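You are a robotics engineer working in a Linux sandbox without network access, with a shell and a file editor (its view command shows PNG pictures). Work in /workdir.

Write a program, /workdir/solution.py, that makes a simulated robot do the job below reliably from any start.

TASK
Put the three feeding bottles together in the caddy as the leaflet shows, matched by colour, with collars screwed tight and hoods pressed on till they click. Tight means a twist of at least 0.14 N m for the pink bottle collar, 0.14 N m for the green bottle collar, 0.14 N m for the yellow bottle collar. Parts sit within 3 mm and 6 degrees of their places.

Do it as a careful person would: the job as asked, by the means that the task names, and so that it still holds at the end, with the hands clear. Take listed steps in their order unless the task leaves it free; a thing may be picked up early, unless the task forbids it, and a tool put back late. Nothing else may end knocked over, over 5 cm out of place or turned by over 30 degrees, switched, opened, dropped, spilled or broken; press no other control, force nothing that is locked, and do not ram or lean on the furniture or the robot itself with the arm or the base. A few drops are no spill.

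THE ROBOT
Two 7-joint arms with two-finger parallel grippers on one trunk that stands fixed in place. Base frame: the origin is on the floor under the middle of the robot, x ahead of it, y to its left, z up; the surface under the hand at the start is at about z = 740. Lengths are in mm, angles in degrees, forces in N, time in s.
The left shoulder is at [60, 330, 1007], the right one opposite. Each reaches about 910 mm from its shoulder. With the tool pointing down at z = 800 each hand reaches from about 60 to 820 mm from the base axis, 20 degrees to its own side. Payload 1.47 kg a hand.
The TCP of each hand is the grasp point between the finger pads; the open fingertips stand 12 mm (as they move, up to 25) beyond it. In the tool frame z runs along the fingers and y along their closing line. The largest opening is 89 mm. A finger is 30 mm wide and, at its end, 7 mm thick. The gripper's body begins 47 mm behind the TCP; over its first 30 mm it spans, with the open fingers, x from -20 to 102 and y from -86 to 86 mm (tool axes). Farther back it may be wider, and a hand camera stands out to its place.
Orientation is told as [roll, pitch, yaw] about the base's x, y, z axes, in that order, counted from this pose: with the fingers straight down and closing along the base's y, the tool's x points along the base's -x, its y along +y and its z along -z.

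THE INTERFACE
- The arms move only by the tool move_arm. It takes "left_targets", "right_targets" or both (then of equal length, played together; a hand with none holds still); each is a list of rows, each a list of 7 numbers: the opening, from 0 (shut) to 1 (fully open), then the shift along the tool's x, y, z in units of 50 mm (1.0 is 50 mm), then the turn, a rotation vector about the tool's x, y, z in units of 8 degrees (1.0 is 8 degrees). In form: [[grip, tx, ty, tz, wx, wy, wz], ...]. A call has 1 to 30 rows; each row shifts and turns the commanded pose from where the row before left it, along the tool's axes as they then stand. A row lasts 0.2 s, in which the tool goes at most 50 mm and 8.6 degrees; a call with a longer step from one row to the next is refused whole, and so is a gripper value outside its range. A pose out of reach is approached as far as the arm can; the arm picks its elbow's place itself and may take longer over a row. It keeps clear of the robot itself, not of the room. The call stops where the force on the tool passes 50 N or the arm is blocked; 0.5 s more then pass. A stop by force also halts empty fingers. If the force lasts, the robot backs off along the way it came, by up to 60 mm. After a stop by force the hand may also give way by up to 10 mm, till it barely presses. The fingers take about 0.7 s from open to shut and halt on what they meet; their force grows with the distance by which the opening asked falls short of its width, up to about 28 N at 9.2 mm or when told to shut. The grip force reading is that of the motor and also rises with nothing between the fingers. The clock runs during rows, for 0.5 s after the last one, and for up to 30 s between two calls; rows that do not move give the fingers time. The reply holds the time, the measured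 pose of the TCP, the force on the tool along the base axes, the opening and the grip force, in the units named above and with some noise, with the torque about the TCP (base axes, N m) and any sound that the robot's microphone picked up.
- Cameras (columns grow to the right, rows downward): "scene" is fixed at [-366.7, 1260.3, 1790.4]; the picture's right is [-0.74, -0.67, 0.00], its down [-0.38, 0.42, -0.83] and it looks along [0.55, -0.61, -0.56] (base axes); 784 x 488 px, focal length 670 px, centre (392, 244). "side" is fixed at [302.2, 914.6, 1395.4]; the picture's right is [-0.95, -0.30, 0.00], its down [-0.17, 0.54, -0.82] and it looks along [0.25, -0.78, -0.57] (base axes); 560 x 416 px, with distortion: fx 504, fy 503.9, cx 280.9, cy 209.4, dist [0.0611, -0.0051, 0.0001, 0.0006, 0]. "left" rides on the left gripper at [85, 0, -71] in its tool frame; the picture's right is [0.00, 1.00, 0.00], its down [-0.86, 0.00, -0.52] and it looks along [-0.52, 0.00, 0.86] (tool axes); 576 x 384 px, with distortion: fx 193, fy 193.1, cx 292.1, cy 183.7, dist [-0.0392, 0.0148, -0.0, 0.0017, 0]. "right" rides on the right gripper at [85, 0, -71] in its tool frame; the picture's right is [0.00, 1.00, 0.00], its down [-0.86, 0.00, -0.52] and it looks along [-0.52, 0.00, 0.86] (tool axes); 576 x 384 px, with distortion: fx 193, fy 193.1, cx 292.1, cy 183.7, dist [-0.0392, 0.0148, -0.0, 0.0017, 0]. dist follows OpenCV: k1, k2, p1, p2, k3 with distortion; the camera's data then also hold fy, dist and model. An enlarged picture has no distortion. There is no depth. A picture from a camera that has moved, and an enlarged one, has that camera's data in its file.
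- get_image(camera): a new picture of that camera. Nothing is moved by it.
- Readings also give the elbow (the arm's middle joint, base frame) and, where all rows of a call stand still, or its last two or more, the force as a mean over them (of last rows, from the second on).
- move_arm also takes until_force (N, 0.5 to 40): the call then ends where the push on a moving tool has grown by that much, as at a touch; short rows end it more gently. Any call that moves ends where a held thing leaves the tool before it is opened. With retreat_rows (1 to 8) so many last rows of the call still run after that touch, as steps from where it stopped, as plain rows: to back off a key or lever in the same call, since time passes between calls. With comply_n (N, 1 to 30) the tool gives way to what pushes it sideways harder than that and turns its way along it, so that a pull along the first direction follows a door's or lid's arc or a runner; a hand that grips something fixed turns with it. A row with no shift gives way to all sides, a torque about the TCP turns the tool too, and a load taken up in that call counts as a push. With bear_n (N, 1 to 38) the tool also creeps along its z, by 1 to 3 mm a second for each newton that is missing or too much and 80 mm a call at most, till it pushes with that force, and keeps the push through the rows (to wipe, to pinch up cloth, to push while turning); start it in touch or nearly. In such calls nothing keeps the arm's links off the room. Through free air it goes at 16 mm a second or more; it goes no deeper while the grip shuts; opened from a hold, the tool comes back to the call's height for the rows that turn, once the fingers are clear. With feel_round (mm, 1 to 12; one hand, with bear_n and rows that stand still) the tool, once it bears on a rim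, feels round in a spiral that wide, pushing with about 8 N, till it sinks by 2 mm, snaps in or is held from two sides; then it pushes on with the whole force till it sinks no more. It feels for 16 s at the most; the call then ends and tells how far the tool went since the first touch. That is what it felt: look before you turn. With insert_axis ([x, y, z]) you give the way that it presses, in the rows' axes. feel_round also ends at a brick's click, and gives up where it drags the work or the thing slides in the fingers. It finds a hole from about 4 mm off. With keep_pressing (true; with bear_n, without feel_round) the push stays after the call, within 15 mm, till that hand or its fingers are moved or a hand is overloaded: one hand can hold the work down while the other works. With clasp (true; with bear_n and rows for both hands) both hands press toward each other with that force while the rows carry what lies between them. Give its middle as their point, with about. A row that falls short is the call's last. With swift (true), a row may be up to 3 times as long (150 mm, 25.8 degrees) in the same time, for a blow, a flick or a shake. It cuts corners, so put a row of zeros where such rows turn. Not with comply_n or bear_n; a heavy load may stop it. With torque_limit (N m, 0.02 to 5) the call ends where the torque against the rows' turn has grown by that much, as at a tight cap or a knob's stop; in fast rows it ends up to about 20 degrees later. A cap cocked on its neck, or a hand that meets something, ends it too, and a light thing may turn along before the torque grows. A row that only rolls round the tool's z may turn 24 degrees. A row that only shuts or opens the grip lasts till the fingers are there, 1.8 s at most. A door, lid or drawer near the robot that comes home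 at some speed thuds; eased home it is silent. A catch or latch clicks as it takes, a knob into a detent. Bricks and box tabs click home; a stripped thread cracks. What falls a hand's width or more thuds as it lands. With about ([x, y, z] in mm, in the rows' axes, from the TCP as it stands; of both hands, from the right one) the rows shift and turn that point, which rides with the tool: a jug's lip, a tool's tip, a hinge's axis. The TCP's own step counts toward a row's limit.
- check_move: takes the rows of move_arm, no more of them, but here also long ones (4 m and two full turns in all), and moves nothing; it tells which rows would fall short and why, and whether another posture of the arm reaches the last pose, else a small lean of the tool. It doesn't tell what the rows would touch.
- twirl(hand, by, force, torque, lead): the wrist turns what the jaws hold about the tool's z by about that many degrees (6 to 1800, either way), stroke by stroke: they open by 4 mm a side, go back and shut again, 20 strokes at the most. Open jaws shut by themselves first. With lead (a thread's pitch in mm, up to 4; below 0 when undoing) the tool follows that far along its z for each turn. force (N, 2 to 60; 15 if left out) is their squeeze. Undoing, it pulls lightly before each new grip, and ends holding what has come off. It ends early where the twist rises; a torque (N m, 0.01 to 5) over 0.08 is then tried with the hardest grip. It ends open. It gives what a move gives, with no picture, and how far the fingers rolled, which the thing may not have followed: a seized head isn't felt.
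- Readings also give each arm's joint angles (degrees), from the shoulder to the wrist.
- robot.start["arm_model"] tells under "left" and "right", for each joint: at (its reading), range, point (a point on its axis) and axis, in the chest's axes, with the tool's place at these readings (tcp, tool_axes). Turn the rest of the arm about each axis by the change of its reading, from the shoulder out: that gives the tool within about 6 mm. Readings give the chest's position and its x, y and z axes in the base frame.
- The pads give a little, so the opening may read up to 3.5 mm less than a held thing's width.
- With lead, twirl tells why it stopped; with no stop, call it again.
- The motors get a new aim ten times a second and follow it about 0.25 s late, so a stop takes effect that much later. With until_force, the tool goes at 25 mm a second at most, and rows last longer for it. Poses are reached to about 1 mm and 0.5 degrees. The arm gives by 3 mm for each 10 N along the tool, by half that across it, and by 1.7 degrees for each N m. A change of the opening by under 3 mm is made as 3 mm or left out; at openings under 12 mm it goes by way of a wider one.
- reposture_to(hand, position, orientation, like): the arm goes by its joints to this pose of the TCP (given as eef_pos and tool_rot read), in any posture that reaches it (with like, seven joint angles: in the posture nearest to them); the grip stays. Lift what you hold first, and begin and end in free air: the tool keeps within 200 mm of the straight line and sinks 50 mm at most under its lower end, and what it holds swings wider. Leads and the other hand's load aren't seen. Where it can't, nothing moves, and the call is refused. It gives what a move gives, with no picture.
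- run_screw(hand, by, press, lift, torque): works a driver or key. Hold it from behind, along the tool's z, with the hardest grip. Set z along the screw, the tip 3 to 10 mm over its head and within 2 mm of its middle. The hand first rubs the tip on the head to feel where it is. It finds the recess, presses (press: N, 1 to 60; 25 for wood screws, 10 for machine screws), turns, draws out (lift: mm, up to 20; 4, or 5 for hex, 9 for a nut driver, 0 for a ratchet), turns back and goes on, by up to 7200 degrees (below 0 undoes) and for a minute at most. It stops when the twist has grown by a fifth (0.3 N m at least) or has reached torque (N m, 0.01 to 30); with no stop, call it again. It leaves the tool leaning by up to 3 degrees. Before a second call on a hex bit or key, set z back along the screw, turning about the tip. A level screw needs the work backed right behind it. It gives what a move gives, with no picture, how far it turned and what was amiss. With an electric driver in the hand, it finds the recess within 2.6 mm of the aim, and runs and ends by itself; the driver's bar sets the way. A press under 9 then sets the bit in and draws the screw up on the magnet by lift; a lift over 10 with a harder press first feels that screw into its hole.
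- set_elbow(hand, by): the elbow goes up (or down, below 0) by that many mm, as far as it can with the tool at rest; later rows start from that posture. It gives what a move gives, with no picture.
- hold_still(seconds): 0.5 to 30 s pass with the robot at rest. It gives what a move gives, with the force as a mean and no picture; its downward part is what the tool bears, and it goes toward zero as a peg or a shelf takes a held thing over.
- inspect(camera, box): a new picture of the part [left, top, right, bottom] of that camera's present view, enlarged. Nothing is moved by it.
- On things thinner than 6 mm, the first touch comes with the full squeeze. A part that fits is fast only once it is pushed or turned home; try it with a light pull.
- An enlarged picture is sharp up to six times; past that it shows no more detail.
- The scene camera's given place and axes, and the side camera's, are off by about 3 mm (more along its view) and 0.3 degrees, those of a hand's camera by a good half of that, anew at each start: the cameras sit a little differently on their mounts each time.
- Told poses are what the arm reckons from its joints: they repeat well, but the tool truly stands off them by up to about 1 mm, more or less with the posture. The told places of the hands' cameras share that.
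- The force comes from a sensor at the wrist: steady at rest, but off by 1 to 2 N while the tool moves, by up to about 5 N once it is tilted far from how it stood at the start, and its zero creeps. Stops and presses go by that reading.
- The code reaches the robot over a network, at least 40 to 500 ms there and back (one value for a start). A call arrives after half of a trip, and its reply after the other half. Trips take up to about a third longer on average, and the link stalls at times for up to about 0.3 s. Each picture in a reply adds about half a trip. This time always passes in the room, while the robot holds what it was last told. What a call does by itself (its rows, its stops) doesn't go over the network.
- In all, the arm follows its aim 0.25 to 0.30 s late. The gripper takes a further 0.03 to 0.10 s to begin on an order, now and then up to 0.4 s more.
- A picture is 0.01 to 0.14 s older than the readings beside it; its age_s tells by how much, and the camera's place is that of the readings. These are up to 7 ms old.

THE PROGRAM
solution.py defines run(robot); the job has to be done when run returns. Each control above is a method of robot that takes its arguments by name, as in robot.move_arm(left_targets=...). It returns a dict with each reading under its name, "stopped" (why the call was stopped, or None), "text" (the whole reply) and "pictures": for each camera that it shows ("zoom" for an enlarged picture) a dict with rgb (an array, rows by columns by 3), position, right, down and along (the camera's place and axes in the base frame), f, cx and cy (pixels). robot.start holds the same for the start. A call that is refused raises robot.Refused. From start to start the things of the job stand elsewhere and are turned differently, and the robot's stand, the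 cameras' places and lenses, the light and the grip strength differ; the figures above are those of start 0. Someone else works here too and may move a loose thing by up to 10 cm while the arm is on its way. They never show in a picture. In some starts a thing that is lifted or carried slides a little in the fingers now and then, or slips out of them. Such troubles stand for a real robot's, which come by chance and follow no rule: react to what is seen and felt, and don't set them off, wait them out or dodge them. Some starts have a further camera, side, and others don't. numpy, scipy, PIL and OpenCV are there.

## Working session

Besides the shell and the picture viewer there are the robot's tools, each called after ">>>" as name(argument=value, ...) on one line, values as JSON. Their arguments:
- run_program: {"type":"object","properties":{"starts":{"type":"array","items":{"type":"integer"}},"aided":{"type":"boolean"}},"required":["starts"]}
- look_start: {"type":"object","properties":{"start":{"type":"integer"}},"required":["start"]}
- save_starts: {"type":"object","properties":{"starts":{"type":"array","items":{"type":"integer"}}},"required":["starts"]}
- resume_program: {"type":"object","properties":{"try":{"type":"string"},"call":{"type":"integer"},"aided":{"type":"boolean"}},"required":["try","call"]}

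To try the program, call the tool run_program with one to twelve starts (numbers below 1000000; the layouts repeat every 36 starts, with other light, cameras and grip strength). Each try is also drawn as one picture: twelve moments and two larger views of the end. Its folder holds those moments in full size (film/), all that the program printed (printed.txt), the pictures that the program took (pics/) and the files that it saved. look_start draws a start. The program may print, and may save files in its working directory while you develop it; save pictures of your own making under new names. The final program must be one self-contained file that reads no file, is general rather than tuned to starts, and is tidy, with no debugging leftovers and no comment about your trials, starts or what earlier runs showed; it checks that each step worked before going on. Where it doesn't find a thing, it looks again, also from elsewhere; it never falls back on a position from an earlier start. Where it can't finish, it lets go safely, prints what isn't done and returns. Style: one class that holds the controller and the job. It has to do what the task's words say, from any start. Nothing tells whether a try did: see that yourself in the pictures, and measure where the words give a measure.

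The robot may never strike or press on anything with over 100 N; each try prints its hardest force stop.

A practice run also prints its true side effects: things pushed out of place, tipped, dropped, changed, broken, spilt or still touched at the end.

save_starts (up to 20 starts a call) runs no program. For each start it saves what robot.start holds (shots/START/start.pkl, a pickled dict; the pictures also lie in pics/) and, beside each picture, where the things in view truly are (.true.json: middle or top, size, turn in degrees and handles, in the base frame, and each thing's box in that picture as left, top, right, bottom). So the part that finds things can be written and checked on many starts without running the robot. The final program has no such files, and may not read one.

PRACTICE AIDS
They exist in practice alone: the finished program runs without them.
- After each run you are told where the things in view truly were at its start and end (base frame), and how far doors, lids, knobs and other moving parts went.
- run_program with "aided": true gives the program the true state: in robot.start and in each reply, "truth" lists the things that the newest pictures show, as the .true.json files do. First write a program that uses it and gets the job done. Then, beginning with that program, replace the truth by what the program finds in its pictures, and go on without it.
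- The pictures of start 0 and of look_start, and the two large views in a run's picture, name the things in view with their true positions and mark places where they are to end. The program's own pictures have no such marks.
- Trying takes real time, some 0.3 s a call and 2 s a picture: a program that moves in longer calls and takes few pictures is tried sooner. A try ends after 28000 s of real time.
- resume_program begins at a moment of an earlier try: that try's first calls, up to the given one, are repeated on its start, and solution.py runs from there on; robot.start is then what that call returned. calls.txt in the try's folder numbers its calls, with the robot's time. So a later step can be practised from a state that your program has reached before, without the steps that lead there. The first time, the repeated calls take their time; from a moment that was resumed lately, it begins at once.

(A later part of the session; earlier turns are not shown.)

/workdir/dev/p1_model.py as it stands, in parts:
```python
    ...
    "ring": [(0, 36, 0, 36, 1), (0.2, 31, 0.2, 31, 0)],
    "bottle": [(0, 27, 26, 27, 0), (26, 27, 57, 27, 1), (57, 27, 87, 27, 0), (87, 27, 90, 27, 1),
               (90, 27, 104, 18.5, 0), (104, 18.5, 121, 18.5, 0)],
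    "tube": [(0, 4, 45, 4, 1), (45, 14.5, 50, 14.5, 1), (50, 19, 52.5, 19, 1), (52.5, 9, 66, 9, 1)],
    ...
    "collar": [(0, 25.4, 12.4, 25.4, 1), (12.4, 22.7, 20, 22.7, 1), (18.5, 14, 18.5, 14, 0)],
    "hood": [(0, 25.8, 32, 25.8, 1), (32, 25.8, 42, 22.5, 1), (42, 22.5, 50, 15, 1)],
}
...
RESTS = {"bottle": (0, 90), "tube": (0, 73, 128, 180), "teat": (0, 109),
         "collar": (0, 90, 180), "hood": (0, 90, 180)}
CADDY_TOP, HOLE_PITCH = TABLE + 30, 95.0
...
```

```bash
cd /workdir && sed -n 461,910p dev/p3_job.py
```

```text
        view = new_view(self.picture(hand, (166, 150, 418, 318)), self.white[hand], np.zeros(3))
        now = self.measured(hand)
        self.mount[hand] = mount_offset(view, now[:3], axes_of(now))
        note("mount", hand, self.mount[hand])

    def overview(self):
        """Views of the table from eight places, which differ a little from one time to the next."""
        aside = direction(90, 137 * self.tries["overview"]) * [25, 45, 0] * bool(self.tries["overview"])
        self.tries["overview"] += 1
        for hand in sorted(SIDES, key=self.parked):
            self.opening[hand] = WIDE_OPEN
            self.park(hand)
        views = []
        for hand, side in SIDES.items():
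            pictures = []
            for x, y in ((400, 430), (400, 130), (620, 130), (620, 430)):
                self.move(hand, shifted(np.array([x, side * y, 1070, 33, 0, 0]), aside))
                pictures.append(self.picture(hand))
            if hand not in self.mount:
                self.calibrate(hand, pictures)
            views += [new_view(picture, self.white[hand], self.mount[hand]) for picture in pictures]
            note_pictures(hand, pictures)
            self.park(hand)
        return views

    def follow_caddy(self, views):
        """Finds the caddy, unless it is seen to stand where it stood."""
        if self.things and sum(bool(self.sighting(views, self.top_of(slot))) for slot in COLOURS) >= 2:
            return
        rings = find_rings(views)
        if not rings:
            raise RuntimeError("the caddy is not in sight")
        self.things = self.things or rings
        for ring in rings:
            self.adopt(self.in_slot("ring", ring.slot), ring)

    def survey(self):
        """Finds the caddy and the loose parts, and checks what has been put into the caddy."""
        views = self.overview()
        self.fixtures = max(self.fixtures, find_fixtures(views), key=len)
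        self.things = [t for t in self.things if t.slot]
        self.follow_caddy(views)
        missing = {slot: [kind for kind in STEPS if not self.in_slot(kind, slot)] for slot in COLOURS}
        wanted = [(kind, PART_COLOURS.get(kind, slot)) for slot in COLOURS for kind in missing[slot]]
        hints = [self.seated(kinds[0], slot) for slot, kinds in missing.items() if kinds]
        self.things += search(views, wanted, hints, self.showing(), self.blocks())
        note_survey(self, wanted)
        if self.area is None:
            self.area = ConvexHull([t.foot[:2] for t in self.things], qhull_options="QJ").equations
        for top in map(self.top_of, COLOURS):
            seen = self.sighting(views, top)
            if seen and apart(seen, top) > 3:
                self.adopt(top, seen)
            if not seen and top.kind != "ring":
                self.unseat(top, "is no longer in its place")

    def rests_as_thought(self, view, part):
        """Checks at close range how a part rests, and takes over what is found."""
        if part.reviewed:
            return True
        part.reviewed = True
        score = self.refit([view], part, ways_of(part))[1]
        other_score, other = best_rest([view], part, [t for t in self.showing() if t is not part], self.blocks())
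        note_review(part, score, other_score, other)
        if other_score < max(score + 0.05, 0.75) or other.turn[:, 2] @ part.turn[:, 2] > 0.94:
            return True
        self.adopt(part, other)
        return False

    def check_neighbours(self, hand, part):
        view = self.look(hand)
        for thing in self.things:
            if not thing.slot and 0 < apart(thing, part) < 200:
                _, score, shown = self.refit([view], thing)
                if score < 0.25 and shown > 400:
                    raise RuntimeError(f"a {thing.kind} is no longer where it was")

    # ------------------------------------------------------------ planning

    def surroundings(self, thing):
        """What a hand has to keep clear of while it works on this thing."""
        slot = self.slot_under(thing)
        others = [t for t in self.things if t is not thing and t.kind != "ring" and not (slot and self.slot_under(t) == slot)]
        return Record(posts=[post for t in others for post in posts_of(t)], blocks=self.blocks(), ceiling=self.ceiling())

    def picks(self, part):
        signs = (1,) if upright(part) else (1, -1)
        tilts = {sign * tilt for tilt in TILTS for sign in signs if tilt <= grip_for(part).tilt}
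        return best_grips(part, tilts, self.surroundings(part))

    def new_plan(self, part, goal, slot, hold, pick, put):
        """A way to bring a part to a goal. What has been tried before costs more, so that tries differ."""
        return Record(part=part, goal=goal, slot=slot, grip=grip_for(part), hand=hold[0], tilt=hold[1],
                      pick_roll=pick[1], put_roll=put[1], cost=pick[0] + put[0] + 5 * self.tries[part.kind, slot, hold])

    def plans_to_seat(self, parts, slots):
        """Plans that bring one of the parts straight to its slot and leave a way for the others."""
        steepest = 95 if parts[0].kind in ("bottle", "tube") else 15
        picks = [self.picks(part) if tilt_of(part.turn[:, 2]) < steepest else {} for part in parts]
        plans = {}
        for slot in slots:
            goal = self.seated(parts[0].kind, slot)
            puts = best_grips(goal, {tilt for grips in picks for _, tilt in grips if abs(tilt) < 85}, self.surroundings(goal))
            in_the_way = [t for t in self.things if not t.slot and self.slot_under(t) == slot]
            for k, part in enumerate(parts):
                if part.colour == goal.colour and all(t is part for t in in_the_way):
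                    plans[k, slot] = [self.new_plan(part, goal, slot, hold, pick, puts[hold])
                                      for hold, pick in picks[k].items() if hold in puts]
        matchings = ([plans[pair] for pair in zip(order, slots) if plans.get(pair)]
                     for order in itertools.permutations(range(len(COLOURS)), len(slots)))
        return sum(min(matchings, key=lambda m: sum(min(plan.cost for plan in pair) - NO_WAY for pair in m)), [])

    def plans_to_table(self, part):
        """Plans that set a part down on a free spot, upright if it can be done, to be taken anew from there."""
        around, plans = self.surroundings(part), []
        spots = {hand: free_spots(hand, around, self.area) for hand in SIDES}
        detour = 30 + 15 * self.tries["detour", part.kind]
        for (hand, tilt), pick in self.picks(part).items():
            options = []
            for spot, (slant, extra), turn in itertools.product(spots[hand], SLANTS[part.kind].items(), range(0, 360, 45)):
                heading = bearing(spot - SHOULDERS[hand]) + turn
                goal = new_thing(part.kind, part.colour, spot, slant, heading)
                goal.foot[:2] += (spot - middle(goal))[:2]
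                extra += detour + 10 * (1 + direction(90, turn)[0]) * (slant > 60)  # best with its top to the robot
                for roll in (heading, heading + 180):
                    put = grip_cost(hand, goal, grip_for(part), roll, tilt, around) + extra, roll
                    options.append(self.new_plan(part, goal, None, (hand, tilt), pick, put))
            plans.append(min(options, key=lambda plan: plan.cost))
        return plans

    def plans(self, kind, slots):
        """Lists of plans, the most direct first; the last ones clear away what is next to a part or over a slot."""
        parts = [t for t in self.things if t.kind == kind and not t.slot]
        if parts:
            yield self.plans_to_seat(parts, slots) + sum((self.plans_to_table(t) for t in parts if not upright(t)), [])
            for part in filter(upright, parts):
                yield self.plans_to_table(part)
            for thing in self.things:
                if not thing.slot and thing.kind != kind and (self.slot_under(thing) or min(apart(thing, t) for t in parts) < 110):
                    yield self.plans_to_table(thing)

    def choose(self, kind, slots):
        for plans in self.plans(kind, slots):
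            for plan in sorted(plans, key=lambda plan: plan.cost)[:25]:
                if plan.cost < NO_WAY and self.within_reach(plan):
                    self.tries[plan.part.kind, plan.slot, (plan.hand, plan.tilt)] += 1
                    self.tries["detour", plan.part.kind] += not plan.slot
                    return plan
        raise RuntimeError(f"no {kind} is in sight and within reach")

    def pick_pose(self, plan):
        return grip_pose(plan.hand, plan.part, plan.grip, plan.pick_roll, plan.tilt)

    def put_pose(self, plan):
        return grip_pose(plan.hand, plan.goal, plan.grip, plan.put_roll, plan.tilt)

    def within_reach(self, plan):
        """Asks the robot whether the arm can follow the whole way."""
        hand, pick, put = plan.hand, self.pick_pose(plan), self.put_pose(plan)
        self.make_way_for(hand)
        over_pick, over_put = raised(hand, pick, self.ceiling(), plan.part), raised(hand, put, self.ceiling(), plan.goal)
        rows = rows_of(path_of(self.pose[hand], [over_pick, pick, over_pick, over_put, put], 150, 45), WIDE_OPEN)
        verdict = self.robot.check_move(**{hand + "_targets": rows[:30]})["text"]
        note_check(plan, verdict)
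        return "fall short" not in verdict

    # ------------------------------------------------------------ handling

    def pick(self, plan):
        """Takes a part up, and tells whether it did: one that rests otherwise than thought needs a new plan."""
        hand, part, grip = plan.hand, plan.part, plan.grip
        self.opening[hand] = grip.free
        self.travel(hand, self.vantage(hand, self.pick_pose(plan), part))
        view = self.look(hand, part)
        if not self.rests_as_thought(view, part):
            return False
        self.confirm([view], part, ways_of(part), within=20)
        self.check_neighbours(hand, part)
        goal = self.pick_pose(plan)
        height = max(post[3] for post in posts_of(part)) + 35 - goal[2]
        self.move(hand, shifted(goal, UP * (self.pose[hand][2] - goal[2])), shifted(goal, UP * height))
        if self.lower(hand, height, 6) and self.pose[hand][2] > goal[2] + 4:
            raise RuntimeError(f"the fingers have met something beside a {part.kind}")
        self.settle(hand)
        self.confirm([self.look(hand, part)] + [view] * (not upright(part)), part, within=8)
        off = (self.pick_pose(plan) - self.pose[hand])[:3]
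        if np.linalg.norm(off) > 1.2:
            self.nudge(hand, off)
        width = self.fingers(hand, grip.shut)
        note("width", width, self.reply[hand + "_grasp_force"], off)
        if abs(width - grip.width) > 4:
            raise RuntimeError(f"the fingers have not got the {part.kind}")
        now = self.measured(hand)
        frame = axes_of(now)
        self.held = Record(hand=hand, part=part, grip=grip, foot=frame.T @ (part.foot - now[:3]) * [1, 0, 1],
                           turn=frame_of(unit(frame.T @ part.turn[:, 2] * [1, 0, 1])),
                           origin=self.pose[hand].copy(), stood=upright(part))
        self.rise(hand)
        return True

    def check_load(self, view):
        """Checks that the part is in the fingers; tells whether it has slid or turned in them, and follows that."""
        held, part = self.held, self.held.part
        now = self.measured(held.hand)
        frame = axes_of(now)
        ways = SHIFTS[2:] if held.stood else [[*frame[:, 0], 0, 0, 0], [*frame[:, 2], 0, 0, 0], [0, 0, 0, *frame[:, 1] * 2]]
        before = likeness(windows([view], part, 8), part)[0]
        seen, score, shown = self.refit([view], part, ways)
        note_held(self, seen, before, score, shown)
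        if abs(self.reply[held.hand + "_opening"] - held.grip.width) > 4 or (shown > 300 and score < 0.3):
            raise RuntimeError(f"the {part.kind} is no longer right in the fingers")
        moved = part.foot[2] - seen.foot[2] > 3 + np.hypot(*now[3:5]) / 10 if held.stood else score > before + 0.08
        if shown < 200 or score < 0.5 or not moved:
            return False
        held.foot, held.turn = frame.T @ (seen.foot - now[:3]), frame.T @ seen.turn
        part.foot, part.turn = seen.foot, seen.turn
        return True

    def release(self):
        hand, grip = self.held.hand, self.held.grip
        self.held = None
        self.fingers(hand, grip.free)
        self.rise(hand)

    def put_down(self, pose):
        """Sets the held part on the table with the hand at about this pose."""
        hand = self.held.hand
        self.travel(hand, pose)
        self.move(hand, shifted(pose, UP * 30))
        self.lower(hand, 40, 3)
        self.release()

    def line_up(self, hand, foot):
        """Brings the held part upright, and its foot to a place."""
        part, pose = self.held.part, self.pose[hand]
        if tilt_of(part.turn[:, 2]) > 1.5:
            pose = pose_from(pose[:3], frame_of(part.turn[:, 2]).T @ axes_of(pose), pose[5])
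        self.move(hand, shifted(pose, (foot - self.load(hand, pose).foot) * [1, 1, 0]))
        for _ in range(3):
            if np.linalg.norm(foot - part.foot) > 0.5:
                self.nudge(hand, foot - part.foot)
        if np.linalg.norm(foot - part.foot) > 3:
            raise RuntimeError(f"the {hand} arm does not get there")

    def feel_in(self, hand, seat):
        """Lowers the held part onto its seat, and tells whether it went in. On a rim it is tried to each side.

        The height of a part that was lying is not known as well: if it gets no deeper anywhere, it is in."""
        part, heights = self.held.part, []
        circles = [direction(90, a) * r for r, n in ((1.6, 5), (3.2, 8)) for a in np.arange(0, 360, 360 / n)]
        for offset in (np.zeros(3), *circles, np.zeros(3)):
            if heights:
                self.nudge(hand, UP * 2)
                self.nudge(hand, (seat + offset - part.foot) * [1, 1, 0])
            if not self.lower(hand, part.foot[2] - seat[2] + 14, 4):
                return False
            heights.append(part.foot[2] - seat[2])
            note("touch", part.foot - seat, self.reply[hand + "_force"])
            if heights[-1] < CAUGHT[part.kind] or heights[-1] < min(heights[0] - 3.5, 12):
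                return True
        return not self.held.stood and heights[-1] < 12

    def place(self, plan):
        hand, part, slot, kind = plan.hand, plan.part, plan.slot, plan.part.kind
        target = self.in_slot({"bottle": "ring", "teat": "tube", "hood": "collar"}.get(kind, "bottle"), slot)
        self.travel(hand, self.vantage(hand, self.put_pose(plan), target))
        view = self.look(hand, target, part)
        self.check_load(view)
        self.confirm([view], target)
        seat = np.append(target.foot[:2], SEATS[kind])
        self.clicked = False
        self.line_up(hand, seat + UP * LEAD_IN[kind])
        if self.check_load(self.look(hand, part)):
            self.line_up(hand, seat + UP * LEAD_IN[kind])
        if not self.feel_in(hand, seat):
            self.tries["refused", slot] += 1
            if kind in ("teat", "collar") and self.tries["refused", slot] % 2 == 0:
                self.unseat(self.top_of(slot), "seems to sit askew")
            raise RuntimeError(f"{name_of(kind, slot)} does not go in")
        self.release()
        part.foot, part.turn, part.slot = seat, np.eye(3), slot
        if kind == "tube":  # its stem and plug are now inside the bottle
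            part.points, part.coloured = part.points[2:], part.coloured[2:]
        if not self.sighting([self.look(hand, part)], part, within=4):
            self.unseat(part, "does not sit right")

    def work_pose(self, thing, grip, span=0):
        """The hand, tilt and range of rolls (high to low) with which to work on a thing in the caddy."""
        around, options = self.surroundings(thing), []
        for hand, tilt in itertools.product(SIDES, TILTS[:7]):
            costs = roll_costs(hand, thing, grip, tilt, around, False)
            best = min(costs, key=costs.get)
            runs = (list(run) for _, run in itertools.groupby(sorted(costs), lambda roll: costs[roll] < costs[best] + 14))
            run = next(run for run in runs if best in run) if span else [best]
            cost = (costs[best] + 0.5 * max(0, span - np.ptp(run)) + NO_WAY * (np.ptp(run) < span / 5)
                    + 3 * self.parked(hand) + 5 * self.tries[grip.low, thing.slot, hand, tilt])
            options.append((cost, hand, tilt, run[-1], run[0]))
        cost, hand, tilt, first, last = min(options)
        if cost >= NO_WAY:
            raise RuntimeError(f"{name_of(thing.kind, thing.slot)} is out of reach")
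        self.tries[grip.low, thing.slot, hand, tilt] += 1
        return hand, tilt, first, last

    def go_to_work(self, hand, thing, pose):
        """Goes above a thing in the caddy and measures its place from there."""
        self.opening[hand] = SCREW_GRIP.free
        self.travel(hand, pose)
        self.confirm([self.look(hand, thing)], thing)

    def bear_down(self, hand, push, zero):
        """Presses straight down with a force, giving way to what pushes sideways."""
        for _ in range(5):
            force = self.force(hand, zero)
            if abs(force[2] - push) < 3 and np.hypot(*force[:2]) < 5:
                return
            self.nudge(hand, np.append(force[:2] * GIVE_SIDEWAYS, max((force[2] - push) * GIVE_DOWN, -14)))
        if self.force(hand, zero)[2] < push - 6:
            raise RuntimeError("the fingers slide off the work")

    def stroke(self, hand, collar, tilt, last):
        """Turns a collar as far as the arm goes, and tells whether it has got tight.

        The push keeps the bottle from turning along. The twist has to be reached twice in a row."""
        slot, zero, stops = collar.slot, self.free_force(hand), 0
        if abs(self.fingers(hand, 0) - SCREW_GRIP.width) > 3:
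            if not self.turned[slot]:
                self.unseat(collar, "does not sit right")
            raise RuntimeError(f"the fingers have not got {name_of('collar', slot)}")
        while self.pose[hand][5] > last + 2 and stops < 2:
            firm = stops or self.turned[slot] > THREAD_TURN - 60
            self.bear_down(hand, (28 if self.turned[slot] < THREAD_TURN + 150 else 36) if firm else 14, zero)
            roll = self.pose[hand][5]
            give = (self.pose[hand] - grip_pose(hand, collar, SCREW_GRIP, roll, tilt))[:3]
            angles = np.minimum(np.arange(1, 12) * (3 if firm else 7), roll - last)
            if not firm:
                angles = np.minimum(angles, THREAD_TURN - 55 - self.turned[slot])
            stopped = self.move(hand, *[shifted(grip_pose(hand, collar, SCREW_GRIP, roll - angle, tilt), give - UP * THREAD_PITCH * angle / 360)
                                        for angle in np.unique(angles)], torque_limit=TIGHT)
            stops = stops + 1 if stopped else 0
            self.turned[slot] += roll - self.pose[hand][5]
            collar.foot[2] = SEATS["collar"] - THREAD_PITCH * min(self.turned[slot], THREAD_TURN) / 360
            note("   turn", self.turned[slot], stopped, self.force(hand, zero), give, self.measured(hand)[2] - grip_pose(hand, collar, SCREW_GRIP, self.pose[hand][5], tilt)[2])
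        self.move(hand, grip_pose(hand, collar, SCREW_GRIP, self.pose[hand][5], tilt))
        self.fingers(hand, SCREW_GRIP.free)
        return stops == 2

    def screw(self, slot):
        collar = self.in_slot("collar", slot)
        hand, tilt, first, last = self.work_pose(collar, SCREW_GRIP, span=120)
        note("screw", hand, tilt, first, last)

        def at(roll):
            return grip_pose(hand, collar, SCREW_GRIP, roll, tilt)

        self.go_to_work(hand, collar, at((first + last) / 2))
        self.move(hand, shifted(at((first + last) / 2), UP * 25))
        self.lower(hand, 24, 6)
        while self.turned[slot] < 2 * THREAD_TURN:
            roll = self.pose[hand][5]
            self.move(hand, *map(at, np.linspace(roll, first, 2 + int(abs(first - roll) / 7.5))), at(first))
            self.settle(hand)
            self.move(hand, at(first))
            if self.stroke(hand, collar, tilt, last):
                return self.rise(hand)
        self.turned[slot] = 0.0
        self.unseat(collar, "does not get tight")

    def press(self, slot):
        """Presses a hood with the shut fingertips till it clicks."""
        hood = self.in_slot("hood", slot)
        hand, tilt, roll, _ = self.work_pose(hood, PRESS_GRIP)
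        self.go_to_work(hand, hood, grip_pose(hand, hood, PRESS_GRIP, roll, tilt))
        self.fingers(hand, 0)
        rest = shifted(grip_pose(hand, hood, PRESS_GRIP, roll, tilt), UP * 12)
        self.move(hand, rest)
        zero = self.free_force(hand)
        self.lower(hand, 22, 4)
        note("hood top", hand, tilt, self.measured(hand)[:3] - rest[:3] + UP * 12, self.clicked)
        for _ in range(16):
            force = self.force(hand, zero)
            note("   press", force, self.measured(hand)[:3] - rest[:3] + UP * 12, self.clicked)
            if self.clicked or force[2] > 42:
                break
            self.nudge(hand, np.append(force[:2] * GIVE_SIDEWAYS, -min(5.0, (45 - force[2]) * GIVE_DOWN)))
        self.move(hand, rest)
        self.rise(hand)
        if not self.clicked:
            self.unseat(hood, "does not click")
        hood.foot[2] -= 1

    def recover(self):
        """After a setback: puts back what a hand still holds, and takes the hands up."""
        if self.held:
            self.put_down(self.held.origin)
        for hand in SIDES:
            if self.opening[hand] < 40:
                self.fingers(hand, 70)
            self.rise(hand)

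    # ------------------------------------------------------------ the job

    def undone(self):
        return [(kind, slot) for kind in STEPS for slot in COLOURS if (kind, slot) not in self.done]

    def work(self):
        """Goes through the leaflet's steps, till all is done or a part has been set down to be taken anew."""
        while self.undone():
            kind = self.undone()[0][0]
            slots = [slot for step, slot in self.undone() if step == kind]
            slot = next((slot for slot in slots if self.in_slot(kind, slot)), None)
            if not slot:
                plan = self.choose(kind, slots)
                note_plan(self, plan)
                if not self.pick(plan):
                    continue
                if not plan.slot:
                    return self.put_down(self.put_pose(plan))
                self.place(plan)
                slot = plan.slot
            if kind == "collar":
                self.screw(slot)
            if kind == "hood":
                self.press(slot)
            self.done.add((kind, slot))

    def run(self):
        setbacks = most_done = 0
        while setbacks < PATIENCE:
            try:
                self.recover()
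                self.survey()
                if not self.undone():
                    break
                self.work()
            except (RuntimeError, self.robot.Refused) as setback:
                print("Setback:", setback)
            setbacks = 0 if len(self.done) > most_done else setbacks + 1
            most_done = max(most_done, len(self.done))
        try:
            self.recover()
            for hand in sorted(SIDES, key=self.parked):
                self.park(hand)
        except (RuntimeError, self.robot.Refused) as setback:
            print("The hands are not clear:", setback)
        left = [name_of(*step) for step in self.undone()]
        print("Not done: " + ", ".join(left) if left else "All three bottles are put together.")


def run(robot):
    BottleJob(robot).run()
```

```bash
cd /workdir && cat dev/debug.py dev/sabotage.py dev/build.py dev/resurvey.py dev/sv.py dev/brief.py dev/looks.py dev/plans.py dev/v.py
```

```text
# ======== development logging
import pickle, time, traceback
np.set_printoptions(suppress=True, precision=2)
LOG = Record(truth=[], calls=0, job=None, lines=[], pics=[], last=None, moves=[], rests=[], surveys=[], recent=[], seen=[], stale=True)


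def note(*a):
    def f(x):
        if isinstance(x, np.ndarray): return str(np.round(x, 1).tolist())
        return f"{x:.2f}" if isinstance(x, (float, np.floating)) else str(x)
    LOG.lines.append(f"#{LOG.calls} " + " ".join(f(x) for x in a))


def true_of(t):
    H = {"bottle": 121, "tube": 66.5, "teat": 42, "collar": 20, "hood": 50}
    if t.kind == "ring":
        c = [np.array(u["centre"]) + (COLOURS.index(t.colour) - 1) * 95 * direction(90, u["yaw"]) + UP * 15 for u in LOG.truth if "caddy" in u["name"]]
        return (t.foot - c[0], 0) if c else (None, None)
    name = {"tube": "vent tube", "teat": "teat", "bottle": t.colour + " feeding bottle"}.get(t.kind, f"{t.colour} bottle {t.kind}")
    mid = t.foot + t.turn[:, 2] * H[t.kind] / 2
    c = [(mid - u["centre"], u["tilt"]) for u in LOG.truth if u["name"] == name]
    return min(c, key=lambda e: np.linalg.norm(e[0])) if c else (None, None)


def note_fit(t, score, shown, old):
    import sys
    f = sys._getframe(2)
    tag = (f.f_back if f.f_code.co_name == "confirm" else f).f_code.co_name
    e, tilt = true_of(t)
    if tag != "<genexpr>": note(" ", tag, t.kind, t.colour, t.foot, "d", apart(t, old), score, int(shown), *(("ERR", e, tilt) if e is not None else ()))
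    if tag not in ("survey", "<genexpr>"): snapshot(tag, t)


def note_check(plan, verdict):
    if "fall short" in verdict: note("check", plan.hand, plan.tilt, plan.cost, verdict[:160])


def note_plan(j, plan):
    note("PLAN", plan.part.kind, plan.part.colour, "->", plan.slot or (np.round(plan.goal.foot).tolist(), int(tilt_of(plan.goal.turn[:, 2]))), plan.hand, plan.tilt, plan.cost, plan.part.foot, int(tilt_of(plan.part.turn[:, 2])), j.pick_pose(plan)[3:], j.put_pose(plan)[3:], "t", j.reply["time"])


def note_pictures(hand, pictures):
    LOG.recent = (LOG.recent if hand == "right" else []) + [dict({k: v for k, v in p.items() if k != "rgb"}, hand=hand, png=cv2.imencode(".png", p["rgb"])[1]) for p in pictures]


def snapshot(tag, t):
    j = LOG.job
    LOG.pics.append(dict(tag=tag, call=LOG.calls, pic=LOG.last, thing=altered(t), things=[altered(u) for u in j.showing()], blocks=j.blocks(),
                         white=dict(j.white), mount=dict(j.mount), truth=LOG.truth, pose={h: j.measured(h) for h in SIDES}))


def note_held(j, seen, before, score, shown):
    part = j.held.part
    e, tilt = true_of(part)
    note("  held", part.kind, "d", middle(seen) - middle(part), "tilt", tilt_of(seen.turn[:, 2]), before, score, int(shown), "o", j.reply[j.held.hand + "_opening"], *(("ERR", e, tilt) if e is not None else ()))
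    snapshot("held", part)


def note_rests(results):
    LOG.results = results


def note_free(free_score, free):
    results = LOG.results
    t = results[0][1]
    LOG.rests.append((t.kind, t.colour, [(round(float(a), 2), int(tilt_of(b.turn[:, 2]))) for a, b in results], round(float(free_score), 2), int(tilt_of(free.turn[:, 2])), np.round(middle(free) - middle(t)).tolist()))


def note_review(part, score, other_score, other):
    if not upright(part) or not upright(other):
        note("  rests", part.kind, int(tilt_of(part.turn[:, 2])), int(bearing(part.turn[:, 2])), score, [(round(float(a), 2), int(tilt_of(b.turn[:, 2])), int(bearing(b.turn[:, 2]))) for a, b in LOG.results], true_of(other))
    snapshot("rests", part)


def note_lost(j):
    if j.held:
        now = j.measured(j.held.hand)
        note("LOST", j.held.part.kind, "foot", now[:3] + axes_of(now) @ j.held.foot, "from", j.held.origin[:3], "t", j.reply["time"])


def note_survey(j, wanted):
    loose = [t for t in j.things if not t.slot]
    LOG.truth = LOG.seen
    note("SURVEY", "t", j.reply["time"], len(loose), "of", len(wanted))
    for t, r in zip(loose, LOG.rests[-len(loose):]):
        e, tilt = true_of(t)
        if not upright(t) or t.foot[2] > 741 or r[2][0][0] < 0.65 or (e is not None and (np.linalg.norm(e) > 4 or tilt > 3)):
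            note("     ", t.kind, t.colour, np.round(t.foot), "tilt", int(tilt_of(t.turn[:, 2])), "to", int(bearing(t.turn[:, 2])), r[2:5], *(("ERR", e, tilt) if e is not None else ()))
    LOG.surveys.append(dict(call=LOG.calls, pics=LOG.recent, white=dict(j.white), mount=dict(j.mount), things=[altered(t) for t in j.things], blocks=j.blocks(), wanted=wanted, truth=LOG.seen))
    LOG.seen = []


class Spy:
    def __init__(s, r): s.r = r; s.Refused = r.Refused; s.start = r.start
    def __getattr__(s, n):
        def f(**k):
            LOG.calls += 1
            if n == "inspect" and "overview" in [f.name for f in traceback.extract_stack(limit=4)] and LOG.stale: LOG.seen, LOG.stale = [], False
            if n == "move_arm" and "until_force" in k: LOG.stale = True
            r = getattr(s.r, n)(**k)
            if n == "inspect":
                LOG.truth = r.get("truth") or []
                if k["box"] == [0, 0, 576, 384]:
                    LOG.seen = [u for u in LOG.seen if not any(u["name"] == w["name"] and np.linalg.norm(np.subtract(u["centre"], w["centre"])) < 5 for w in LOG.truth)] + LOG.truth
                p = r["pictures"]["zoom"]
                LOG.last = dict({k: v for k, v in p.items() if k != "rgb"}, hand=k["camera"], png=cv2.imencode(".png", p["rgb"])[1])
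            extra = [l for l in r["text"].split("\n") if not l.startswith(("time", "left_", "right_", "chest", "left joints allow", "right joints allow")) and l.strip()] if n == "move_arm" else []
            if extra and not (len(extra) == 1 and "asked" in extra[0]): note("   >>", str(extra)[:160])
            if n == "move_arm": LOG.moves.append((LOG.calls, k, {a: b for a, b in r.items() if a not in ("pictures", "text", "truth")}))
            return r
        return f


def run(robot):
    global print
    real = print
    print = lambda *a: (note("PRINT", *a), real(*a))
    t0 = time.process_time()
    try:
        LOG.job = BottleJob(Spy(robot))
        LOG.job.run()
    except Exception:
        note(traceback.format_exc()); real(traceback.format_exc()[-600:])
    note("cpu", time.process_time() - t0)
    open("log.txt", "w").write("\n".join(LOG.lines) + "\n")
    pickle.dump(LOG.pics, open("looks.pkl", "wb"))
    pickle.dump(LOG.surveys, open("surveys.pkl", "wb"))
    pickle.dump(LOG.moves, open("moves.pkl", "wb"))


# ======== development: drops parts on purpose
_pick = BottleJob.pick


def pick(self, plan):
    if not hasattr(self, "rng"):
        self.rng = np.random.default_rng(int(abs(sum(self.robot.start["pictures"]["scene"]["position"])) * 1000))
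        self.sab = {kind: self.rng.integers(0, 3) for kind in STEPS if self.rng.random() < SHARE.get(kind, 0.6)}
        note("SABOTAGE", self.sab)
    if not _pick(self, plan):
        return False
    kind, hand = plan.part.kind, plan.hand
    if plan.slot and self.sab.get(kind, -1) == sum(k == kind for k, _ in self.done):
        del self.sab[kind]
        pose = self.pose[hand].copy()
        pose[3:5] += direction(90, self.rng.uniform(0, 360))[:2] * self.rng.uniform(3, 30)
        self.move(hand, pose)
        note("DROP", kind, plan.part.foot, int(tilt_of(plan.part.turn[:, 2])), "t", self.reply["time"])
        self.held = None
        self.fingers(hand, 80)
        raise RuntimeError("dropped on purpose")
    return True


BottleJob.pick = pick
SHARE = {}
import sys,re
s=''.join(open(f'/workdir/dev/{p}.py').read() for p in ('p1_model','p2_vision','p3_job'))
if 'final' in sys.argv:
    s=''.join(l for l in s.splitlines(True) if not re.match(r'\s*note(_\w+)?\(',l))
else: s+=open('/workdir/dev/debug.py').read()
if 'sab' in sys.argv: s+=open('/workdir/dev/sabotage.py').read()
open('/workdir/solution.py','w').write(s); compile(s,'solution.py','exec'); print(len(s.splitlines()),'lines')
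# resurvey.py RUN call ... : runs the search again on a saved survey
import sys,time; sys.path.insert(0,'/workdir/dev')
from sv import *
def again(run,call):
    s,V=survey_of(run,call); LOG.truth=s['truth']; LOG.rests.clear(); t0=time.time()
    j=BottleJob.__new__(BottleJob); j.things=[altered(t,reviewed=False) for t in s['things'] if t.slot]
    missing={slot:[k for k in STEPS if not j.in_slot(k,slot)] for slot in COLOURS}
    hints=[j.seated(k[0],slot) for slot,k in missing.items() if k]
    F=search(V,s['wanted'],hints,j.showing(),s['blocks'])
    print(run,s['call'],len(F),'of',len(s['wanted']),round(time.time()-t0,1))
    for t,r in zip(F,LOG.rests):
        e,tl=true_of(t)
        if not upright(t) or t.foot[2]>741 or (e is not None and (tl>3 or np.linalg.norm(e)>4)): print('    ',t.kind,t.colour,t.foot.round(),int(tilt_of(t.turn[:,2])),int(bearing(t.turn[:,2])),r[2:5],e,tl)
    return s,V,F
if __name__=='__main__':
    for a in sys.argv[1:]:
        if not a.isdigit(): run=a
        else: again(run,int(a))
# sv.py RUN call kind colour : survey views round a thing
import sys,pickle; sys.path.insert(0,'/workdir'); sys.path.insert(0,'/workdir/dev')
from common import *
import solution as S; from solution import *
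def survey_of(run,call):
    s=min(pickle.load(open(f'/workdir/runs/{run}/surveys.pkl','rb')),key=lambda s:abs(s['call']-call)); V=[]
    for p in s['pics']:
        p=dict(p,rgb=cv2.imdecode(p['png'],1)); v=new_view(p,s['white'][p['hand']],s['mount'][p['hand']]); v.rgb=p['rgb']; V.append(v)
    return s,V
def show(V,things,c,half=55,N=170):
    ims=[]
    for v in V:
        p=project(v,np.array(c,float)); sc=(np.array(c)-v.position)@v.axes[2]/v.f; h=half/sc
        if not(0<p[0]<v.rgb.shape[1] and 0<p[1]<v.rgb.shape[0]): continue
        Z=N/(2*h); M=np.array([[Z,0,-(p[0]-h)*Z],[0,Z,-(p[1]-h)*Z]])
        im=cv2.warpAffine(v.rgb,M,(N,N),flags=cv2.INTER_CUBIC); o=im.copy()
        z=Record(**{**vars(v),'f':v.f*Z,'centre':(v.centre-(p-h))*Z})
        for t in things:
            m=paint(np.zeros((N,N),np.uint8),z,t,0); cs,_=cv2.findContours(m,cv2.RETR_LIST,cv2.CHAIN_APPROX_NONE); cv2.drawContours(o,cs,-1,(255,255,255),1)
        ims.append(cv2.addWeighted(im,.6,o,.4,0))
    return hcat(ims)
if __name__=='__main__':
    rows=[]; a=sys.argv[1:]
    for run,call,kind,col in zip(a[::4],a[1::4],a[2::4],a[3::4]):
        s,V=survey_of(run,int(call)); t=[t for t in s['things'] if t.kind==kind and t.colour==col and not t.slot][0]
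        rows.append(show(V,[t],middle(t)))
    save('/workdir/tmp/m.png',vcat(rows))
# brief.py RUNPREFIX : what happened in each try
import sys,glob,re
for d in sorted(glob.glob(f'/workdir/runs/{sys.argv[1]}*')):
    print('==',d.split('/')[-1]); last=None
    try: L=open(d+'/log.txt').read().splitlines()
    except OSError: print(open(d+'/printed.txt').read()[-1500:]); continue
    for l in L:
        l=re.sub(r', ',',',l).replace('.0,',',').replace('.0]',']')
        if 'PLAN' in l and ('-> (' in l or not re.search(r'\] 0 \[',l)): print(re.sub(r' \[[^\]]*\] \[[^\]]*\] t.*','',l)[:120])
        elif re.search(r'PRINT|LOST|DROP|Traceback|Error|cpu',l) and 'on purpose' not in l and 'slipped out' not in l: print(l.replace('PRINT ','')[:150])
        elif re.match(r'#\d+       \w+ \w+ \[',l):
            k=re.sub(r' \(\[.*\)','',re.sub(r'^#\d+ +','',l))
            if last!=k.split('[')[0]+k.split('tilt')[1][:4]: print('   ',l.split()[0],k[:110])
            last=k.split('[')[0]+k.split('tilt')[1][:4]
# looks.py RUN call... : montage of looks with the modelled outline
import sys,pickle,numpy as np,cv2
sys.path.insert(0,'/workdir'); sys.path.insert(0,'/workdir/dev')
import solution as S
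from common import *
def load_looks(run): return pickle.load(open(f'/workdir/runs/{run}/looks.pkl','rb'))
def view_of(L):
    p=dict(L['pic']); p['rgb']=cv2.imdecode(p['png'],1); h=p['hand']
    return p['rgb'],S.new_view(p,L['white'][h],L['mount'][h])
def outline(im,v,t,col=(255,255,255)):
    m=S.paint(np.zeros(im.shape[:2],np.uint8),v,t,0)
    c,_=cv2.findContours(m,cv2.RETR_LIST,cv2.CHAIN_APPROX_NONE); o=im.copy(); cv2.drawContours(o,c,-1,col,1)
    return cv2.addWeighted(im,.4,o,.6,0)
if __name__=='__main__':
    ims=[];run=None
    for a in sys.argv[1:]:
        if not a.isdigit(): run=a; LL=load_looks(a); continue
        Ls=[l for l in LL if l['call']==int(a)]
        im,v=view_of(Ls[0])
        for L in Ls: im=outline(im,v,L['thing'])
        cv2.putText(im,f"{run} #{a} {Ls[0]['tag']}",(3,14),0,.45,(255,255,0)); ims.append(im)
    n=2 if len(ims)<=4 else 3
    M=vcat([hcat(ims[k:k+n]) for k in range(0,len(ims),n)])
    if n==3: M=cv2.resize(M,None,fx=.75,fy=.75,interpolation=cv2.INTER_AREA)
    save('/workdir/tmp/m.png',M)
# offline planner check on true layouts
import sys,time; sys.path.insert(0,'/workdir/dev'); sys.path.insert(0,'/workdir')
from common import *
import solution as S; from solution import *
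LY={3:180,22:180,31:-90}
class R:
    Refused=KeyError
    def __init__(s,st): s.start=st
    def check_move(s,**k): return {'text':'ok'}
def world(s):
    st=load(s); j=BottleJob(R(st)); LOG.job=j
    white={h:table_colour([st['pictures'][h]]) for h in SIDES}
    for t in truth(s):
        n=t['name']
        if 'caddy' in n: j.things+=[altered(new_thing('ring',c,np.array(t['centre'])+(i-1)*95*direction(90,t['yaw'])),slot=c) for i,c in enumerate(COLOURS)]
        elif 'leaf' not in n:
            k,c=('tube','blue') if 'tube' in n else ('teat','yellow') if n=='teat' else (n.split()[-1],n.split()[0])
            th=new_thing(k,c,t['centre'],*((73,LY[s]) if t['tilt']>45 else (0,0)))
            th.foot[:2]-=th.turn[:2,2]*33; j.things.append(th)
    j.area=ConvexHull([t.foot[:2] for t in j.things]).equations; j.make_way_for=lambda h:None
    return j
if __name__=='__main__':
  for s in map(int,sys.argv[1:]):
    j=world(s); t0=time.time(); line=f'{s}: '
    for kind in STEPS:
        slots=list(COLOURS); line+=kind[:3]+' '
        while slots:
            try: p=j.choose(kind,slots)
            except RuntimeError as e: line+='FAIL '; break
            if not p.slot:
                line+=f'TABLE({p.hand[0]}{p.tilt}/{p.cost:.0f} {int(tilt_of(p.goal.turn[:,2]))} to {int(bearing(p.goal.turn[:,2]))} {p.goal.foot[:2].round()}) '; p.part.foot,p.part.turn=p.goal.foot,p.goal.turn; continue
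            line+=f'{p.hand[0]}{p.tilt}/{p.cost:.0f} '
            p.part.foot=j.seated(kind,p.slot).foot; p.part.turn=np.eye(3); p.part.slot=p.slot; slots.remove(p.slot); j.pose[p.hand]=j.put_pose(p)
            if kind=='collar':
                h,t,a,b=j.work_pose(p.part,SCREW_GRIP,120); line+=f'({h[0]}{t},{a-b:.0f}) '; p.part.foot[2]-=6
    print(line,round(time.time()-t0))
import sys,time; sys.path.insert(0,'/workdir/dev')
from common import *
exec(open('/workdir/dev/p1_model.py').read()+open('/workdir/dev/p2_vision.py').read())
np.set_printoptions(suppress=True,precision=1)
WANT=[(k,c) for k in ('bottle','collar','hood') for c in COLOURS]+[('tube','blue'),('teat','yellow')]*3
def note(*a): pass
RESTLOG=[]
def note_rests(r): RESTLOG.append(r)
def note_free(free_score, free):
    results = RESTLOG.pop()
    t = results[0][1]
    RESTLOG.append((t.kind, t.colour, [(round(float(a), 2), int(tilt_of(b.turn[:, 2]))) for a, b in results], round(float(free_score), 2), int(tilt_of(free.turn[:, 2])), np.round(middle(free) - middle(t)).tolist()))
def tkey(t):
    n=t['name']
    return ('tube','blue') if 'tube' in n else ('teat','yellow') if n=='teat' else (n.split()[-1],n.split()[0])
def trues(s):
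    out=[]
    for t in truth(s%36):
        if 'caddy' in t['name']:
            for i,c in enumerate(COLOURS): out.append((('ring',c),np.array(t['centre'])+(i-1)*95*direction(90,t['yaw']),0))
        elif 'leaf' not in t['name']: out.append((tkey(t),np.array(t['centre']),t['tilt']))
    return out
def centre(t): return t.foot+t.turn[:,2]*PROFILES[t.kind][-1 if t.kind!='collar' else 1][2]/2
def getviews(s,tag='wide',mount=None):
    S,T=pickle.load(open(f'/workdir/runs/014_start{s}/survey.pkl','rb'))
    white={h:table_colour([c for hh,tg,c,*_ in S if hh==h and tg=='wide']) for h in ('left','right')}
    V=[]
    for h,tg,c,p,r,j in S:
        if tg==tag:
            v=new_view(c,white[h],np.zeros(3) if mount is None else mount[h]); v.hand=h; v.rgb=c['rgb']; v.tcp=p; v.rot=r; V.append(v)
    return V,white
from base import rot
def mounts(s): return {v.hand:mount_offset(v,np.array(v.tcp),rot(*v.rot)) for v in getviews(s,'finger')[0]}
STARTS=[39,58,31,41,70,47,27,55,35,18]
if __name__=='__main__':
  for s in map(int,sys.argv[1:]):
    V,white=getviews(s,mount=mounts(s)); t0=time.time(); RESTLOG.clear()
    B=find_fixtures(V); RG=find_rings(V); t1=time.time()
    B2=B+[block(np.mean([r.foot for r in RG],0),bearing(RG[2].foot-RG[0].foot),box_corners(272,82,CADDY_TOP))]
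    F=search(V,WANT,[],RG,B2); print(s,len(F),'time',round(t1-t0,1),round(time.time()-t1,1))
    TT=trues(s); K={}
    for t in F+RG:
        e,tl=min((((centre(t)-p)[:2],tl) for k,p,tl in TT if k==(t.kind,t.colour)),key=lambda a:np.linalg.norm(a[0]))
        sc=likeness(windows(V,t,8,F+RG,B2),t)[0]
        K.setdefault(t.kind,[]).append((sc,np.linalg.norm(e)))
        if abs(tl-tilt_of(t.turn[:,2]))>5 or tl>3 or (t.kind!="ring" and t.foot[2]!=740): print('      tilt',t.kind,t.colour,tl,round(tilt_of(t.turn[:,2])),e,t.foot)
    print('   ',*[f'{k} {min(a for a,b in v):.2f} {max(b for a,b in v):.1f} |' for k,v in sorted(K.items())])
    for r in RESTLOG:
        if r[3]>max(a for a,b in r[2])+0.02 or max(a for a,b in r[2][1:])>r[2][0][0]-0.05: print('     ',r)
```

```bash
cd /workdir && python - <<'E'
import re
p='dev/p1_model.py'; s=open(p).read()
s=s.replace('''    "bottle": [(0, 27, 26, 27, 0), (26, 27, 57, 27, 1), (57, 27, 87, 27, 0), (87, 27, 90, 27, 1),
               (90, 27, 104, 18.5, 0), (104, 18.5, 121, 18.5, 0)],''','''    "bottle": [(0, 27, 26.6, 27, 0), (26.6, 27, 58.2, 27, 1), (58.2, 27, 85.5, 27, 0), (85.5, 27, 89.6, 27, 1),
               (89.6, 27, 104, 18.5, 0), (104, 18.5, 121, 18.5, 0)],''')
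s=s.replace('''"hood": [(0, 25.8, 32, 25.8, 1), (32, 25.8, 42, 22.5, 1), (42, 22.5, 50, 15, 1)],''','''"hood": [(0, 25.3, 31, 25.5, 1), (31, 25.5, 43.5, 20.7, 1), (43.5, 20.7, 50, 14, 1)],''')
s=s.replace('''"hood": (0, 90, 180)}''','''"hood": (0, 90, 119, 180)}''')
open(p,'w').write(s)
E
python dev/build.py; ls runs | grep 022; python dev/resurvey.py 022_start5 99 135 022_start31 75 133 022_start24 57
```

```text
1510 lines
022_start12
022_start16
022_start24
022_start29
022_start3
022_start31
022_start5
022_start8
022_start5 99 13 of 13 22.7
     tube blue [701.  30. 746.] 5 105 ([(0.85, 0), (0.12, 73), (0.44, 128), (0.5, 180)], 0.91, 5) [ 0.57 -2.05 -1.19] 2
     bottle yellow [769. 396. 767.] 90 128 ([(0.43, 0), (0.84, 90)], 0.84, 90) [0.36 0.62 0.  ] 90
022_start5 135 13 of 13 23.6
     tube blue [701.  31. 746.] 3 98 ([(0.84, 0), (0.4, 73), (0.49, 127), (0.49, 180)], 0.92, 3) [ 0.32 -1.52 -1.28] 2
     bottle yellow [698. 385. 767.] 90 4 ([(0.45, 0), (0.83, 90)], 0.83, 90) [ 2.36 -0.36  0.  ] 90
022_start31 75 14 of 14 22.4
     tube blue [ 725. -174.  745.] 0 15 ([(0.87, 0), (0.4, 73), (0.52, 128), (0.43, 180)], 0.93, 0) [-1.41 -0.6  -1.53] 2
     bottle green [742. 186. 767.] 89 -61 ([(0.35, 0), (0.8, 89)], 0.8, 89) [-0.13 -1.16  0.  ] 90
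     tube blue [713. -20. 744.] 73 92 ([(0.05, 0), (0.82, 73), (0.68, 128), (0.55, 180)], 0.84, 71) [-2.94 -0.8   0.55] 73
022_start31 133 13 of 13 20.3
     tube blue [ 727. -174.  740.] 0 0 ([(0.82, 0), (0.0, 73), (0.46, 128), (0.42, 180)], 0.76, 2) [ 0.37 -0.67 -6.75] 2
     bottle green [705. 260. 767.] 89 89 ([(0.42, 0), (0.83, 89)], 0.83, 90) [-1.9   0.61  0.  ] 90
     tube blue [713. -20. 744.] 73 93 ([(0.05, 0), (0.82, 73), (0.67, 128), (0.55, 180)], 0.84, 71) [-2.8  -1.22  0.55] 73
022_start24 57 15 of 15 24.9
     bottle pink [500. 370. 767.] 89 145 ([(0.43, 0), (0.78, 89)], 0.78, 89) [0.8  1.11 0.  ] 90
```

```bash
cd /workdir && python dev/brief.py 022_start5 | head -30; python dev/brief.py 022_start31 | head -40;  python dev/brief.py 022_start24 | head -30
```

```text
== 022_start5
    #23 tube blue [700,31,746] tilt 3 to 93 ERR [0.2,-1.3,-1] 2
#72 DROP bottle [780.4,381.2,895.8] 10 t 122.70
    #99 tube blue [701,30,746] tilt 5 to 105 ERR [0.6,-2.1,-1.2] 2
    #99 bottle yellow [716,462,767] tilt 89 to -51 ERR [23.2,-28,0] 90
#100 PLAN bottle yellow -> ([780,397,767],90) left -90 80.33 [716.2,462.1,767] 89
    #135 tube blue [701,31,746] tilt 3 to 98 ERR [0.3,-1.5,-1.3] 2
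    #135 bottle yellow [782,391,767] tilt 89 to -175 ERR [-34.2,-4.3,0] 90
#136 PLAN bottle yellow -> yellow left -46 34.45 [782,390.8,767] 89
#198 Setback: the yellow bottle does not go in
    #226 tube blue [700,30,746] tilt 5 to 92 ERR [0.4,-2.2,-1.4] 2
    #226 bottle yellow [779,420,767] tilt 89 to -174 ERR [-35.3,-4.8,0] 90
#227 PLAN bottle yellow -> yellow left -55 36.28 [778.9,420.4,767] 89
#285 Setback: the yellow bottle does not go in
    #311 tube blue [700,31,746] tilt 4 to 93 ERR [0.2,-1.7,-0.8] 2
    #311 bottle yellow [779,418,767] tilt 89 to -176 ERR [-35.1,-4.3,1] 90
#312 PLAN bottle yellow -> yellow left -46 40.04 [779.3,417.6,767] 89
#369 Setback: the yellow bottle does not go in
    #397 tube blue [701,31,745] tilt 4 to 98 ERR [0.4,-1.7,-1.5] 2
    #397 bottle yellow [778,416,767] tilt 89 to -176 ERR [-35.2,-3.7,1] 90
#398 PLAN bottle yellow -> yellow left -55 41.53 [778.1,416.4,767] 89
#455 Setback: the yellow bottle does not go in
    #482 tube blue [701,30,746] tilt 5 to 104 ERR [0.2,-2.1,-0.9] 2
    #482 bottle yellow [777,414,767] tilt 89 to -177 ERR [-35.8,-4.8,1] 90
#483 PLAN bottle yellow -> yellow left -46 45.16 [776.6,414.1,767] 89
#541 Setback: the yellow bottle does not go in
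    #568 tube blue [701,31,745] tilt 4 to 97 ERR [0.5,-1.2,-1.8] 2
    #568 bottle yellow [777,415,767] tilt 89 to -177 ERR [-34.6,-2.7,1] 90
#569 PLAN bottle yellow -> yellow left -55 46.78 [776.9,414.7,767] 89
#627 Setback: the yellow bottle does not go in
== 022_start31
    #24 tube blue [723,-176,746] tilt 4 to 42 ERR [-2.5,-1.4,-1.1] 2
    #24 tube blue [713,-19,744] tilt 73 to 92 ERR [-2.8,-0.7,0.5] 73
#53 LOST bottle foot [736,204.7,895.2] from [737.4,203.7,829.2] t 105.20
    #75 tube blue [725,-174,745] tilt 0 to 15 ERR [-1.4,-0.6,-1.5] 2
    #75 bottle green [782,112,767] tilt 90 to 118 ERR [-18.3,30.8,0] 90
    #75 tube blue [713,-20,744] tilt 73 to 92 ERR [-2.9,-0.8,0.5] 73
#97 PLAN bottle green -> green left 55 40.65 [781.8,111.8,767] 90
#100 PLAN bottle green -> ([710,259,767],89) left 110 97.60 [741.6,185.2,767] 89
    #133 tube blue [727,-174,740] tilt 0 to 0 ERR [0.4,-0.7,-6.8] 2
    #133 bottle green [706,344,767] tilt 89 to -90 ERR [-1.6,-36.2,0] 90
    #133 tube blue [713,-20,744] tilt 73 to 93 ERR [-2.8,-1.2,0.5] 73
#134 PLAN bottle green -> green left 73 60.36 [705.7,344.3,767] 89
#137 PLAN bottle green -> green left -55 54.37 [705.5,261.1,767] 90
#175 PLAN tube blue -> yellow left 55 28.48 [713,-20,743.8] 73
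#245 Setback: the fingers have not got the tube
    #268 tube blue [723,-175,746] tilt 4 to 25 ERR [-1.5,-1.3,-1.3] 3
#269 PLAN tube blue -> green right 22 19.17 [723.3,-175.3,745.5] 4
#642 DROP hood [596.7,328.3,945.7] 7 t 1003.50
    #665 hood green [745,347,740] tilt 0 to 0 ERR [-4.5,2.3,-1] 119
#686 Setback: the hood of the green bottle does not sit right
    #707 hood green [846,71,776] tilt 119 to -145 ERR [0.5,-0.2,-2.3] 119
#707 Setback: no hood is in sight and within reach
    #729 hood green [850,70,766] tilt 89 to -155 ERR [0.1,0.8,-0.2] 119
#729 Setback: no hood is in sight and within reach
#750 Setback: no hood is in sight and within reach
    #772 hood green [831,61,740] tilt 0 to 0 ERR [4.5,2.3,-1] 119
#772 Setback: no hood is in sight and within reach
    #793 hood green [847,68,779] tilt 122 to -155 ERR [0.8,-0.1,-0.5] 119
#793 Setback: no hood is in sight and within reach
    #814 hood green [832,61,740] tilt 0 to 0 ERR [5.3,1.5,-1] 119
#814 Setback: no hood is in sight and within reach
    #835 hood green [845,72,777] tilt 121 to -145 ERR [0.1,0.7,-2.1] 119
#836 PLAN hood green -> ([561,-170,766],90) right -73 153.88 [844.6,71.8,777.1] 121
#841 Setback: the right arm has been stopped (stopped in row 5 (right hand): the arm was blocked (hand on something outside); the commanded pose is no
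    #864 hood green [846,69,780] tilt 124 to -150 ERR [0.7,-0.6,-0] 119
#864 Setback: no hood is in sight and within reach
    #886 hood green [831,61,740] tilt 0 to 0 ERR [4.2,2.2,-1] 119
#886 Setback: no hood is in sight and within reach
    #907 hood green [851,68,766] tilt 89 to -161 ERR [0.1,0.9,-0.2] 119
== 022_start24
#33 DROP bottle [516.9,357.9,889.9] 5 t 78.60
    #57 bottle pink [430,417,767] tilt 89 to -34 ERR [31.5,-20,0] 90
#99 PLAN bottle pink -> pink left 55 38.90 [430.5,417.1,767] 89
#102 PLAN bottle pink -> pink left 55 44.24 [499,369.1,767] 89
#154 DROP tube [429.5,-271,911] 4 t 276.20
    #177 tube blue [443,-308,788] tilt 128 to -67 ERR [-0.4,1.5,0.3] 128
#198 PLAN tube blue -> ([473,177,744],73) right 120 73.49 [442.8,-308.2,787.7] 128
    #233 tube blue [472,174,744] tilt 73 to 48 ERR [0.2,0.7,0.5] 73
#234 PLAN tube blue -> pink left 55 27.50 [472.1,173.9,743.8] 73
#666 DROP hood [341.6,293.4,947.7] 25 t 1068.10
#691 Setback: no hood is in sight and within reach
    #713 hood yellow [476,-164,838] tilt 22 to 4 ERR [648.3,-1485,835.5] 126
#714 PLAN hood yellow -> ([466,205,745],11) right 30 46.33 [475.7,-163.7,838.4] 22
    #747 hood yellow [467,218,740] tilt 0 to 0 ERR [630.3,-1104.1,739] 126
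#747 Setback: the collar of the yellow bottle is no longer in its place
    #769 collar yellow [469,226,765] tilt 90 to -101 ERR [0.3,1.4,-0.6] 90
    #769 hood yellow [437,148,790] tilt 180 to 45 ERR [599.8,-1173.9,739] 126
#769 Setback: the teat of the yellow bottle is no longer in its place
    #791 collar yellow [469,227,765] tilt 89 to -104 ERR [-0.1,2,-0.6] 90
    #791 hood yellow [435,146,790] tilt 180 to 45 ERR [597.8,-1176.3,739] 126
#791 Setback: the tube of the yellow bottle is no longer in its place
    #811 collar yellow [468,226,765] tilt 89 to -97 ERR [-0.1,1.5,-0.6] 90
    #811 hood yellow [435,147,790] tilt 180 to 45 ERR [598,-1174.9,739] 126
#811 Setback: the yellow bottle is no longer in its place
    #833 bottle yellow [416,109,767] tilt 90 to 64 ERR [0.7,1.6,1] 90
    #833 collar yellow [466,227,765] tilt 89 to -84 ERR [-0.3,2.5,-0.6] 90
#834 PLAN bottle yellow -> ([590,86,767],89) left -90 92.91 [416,108.9,767] 90
    #868 bottle yellow [555,164,767] tilt 89 to -64 ERR [15.5,-32.1,1] 90
    #868 collar yellow [538,204,765] tilt 89 to -73 ERR [0.5,0.8,-0.6] 90
```

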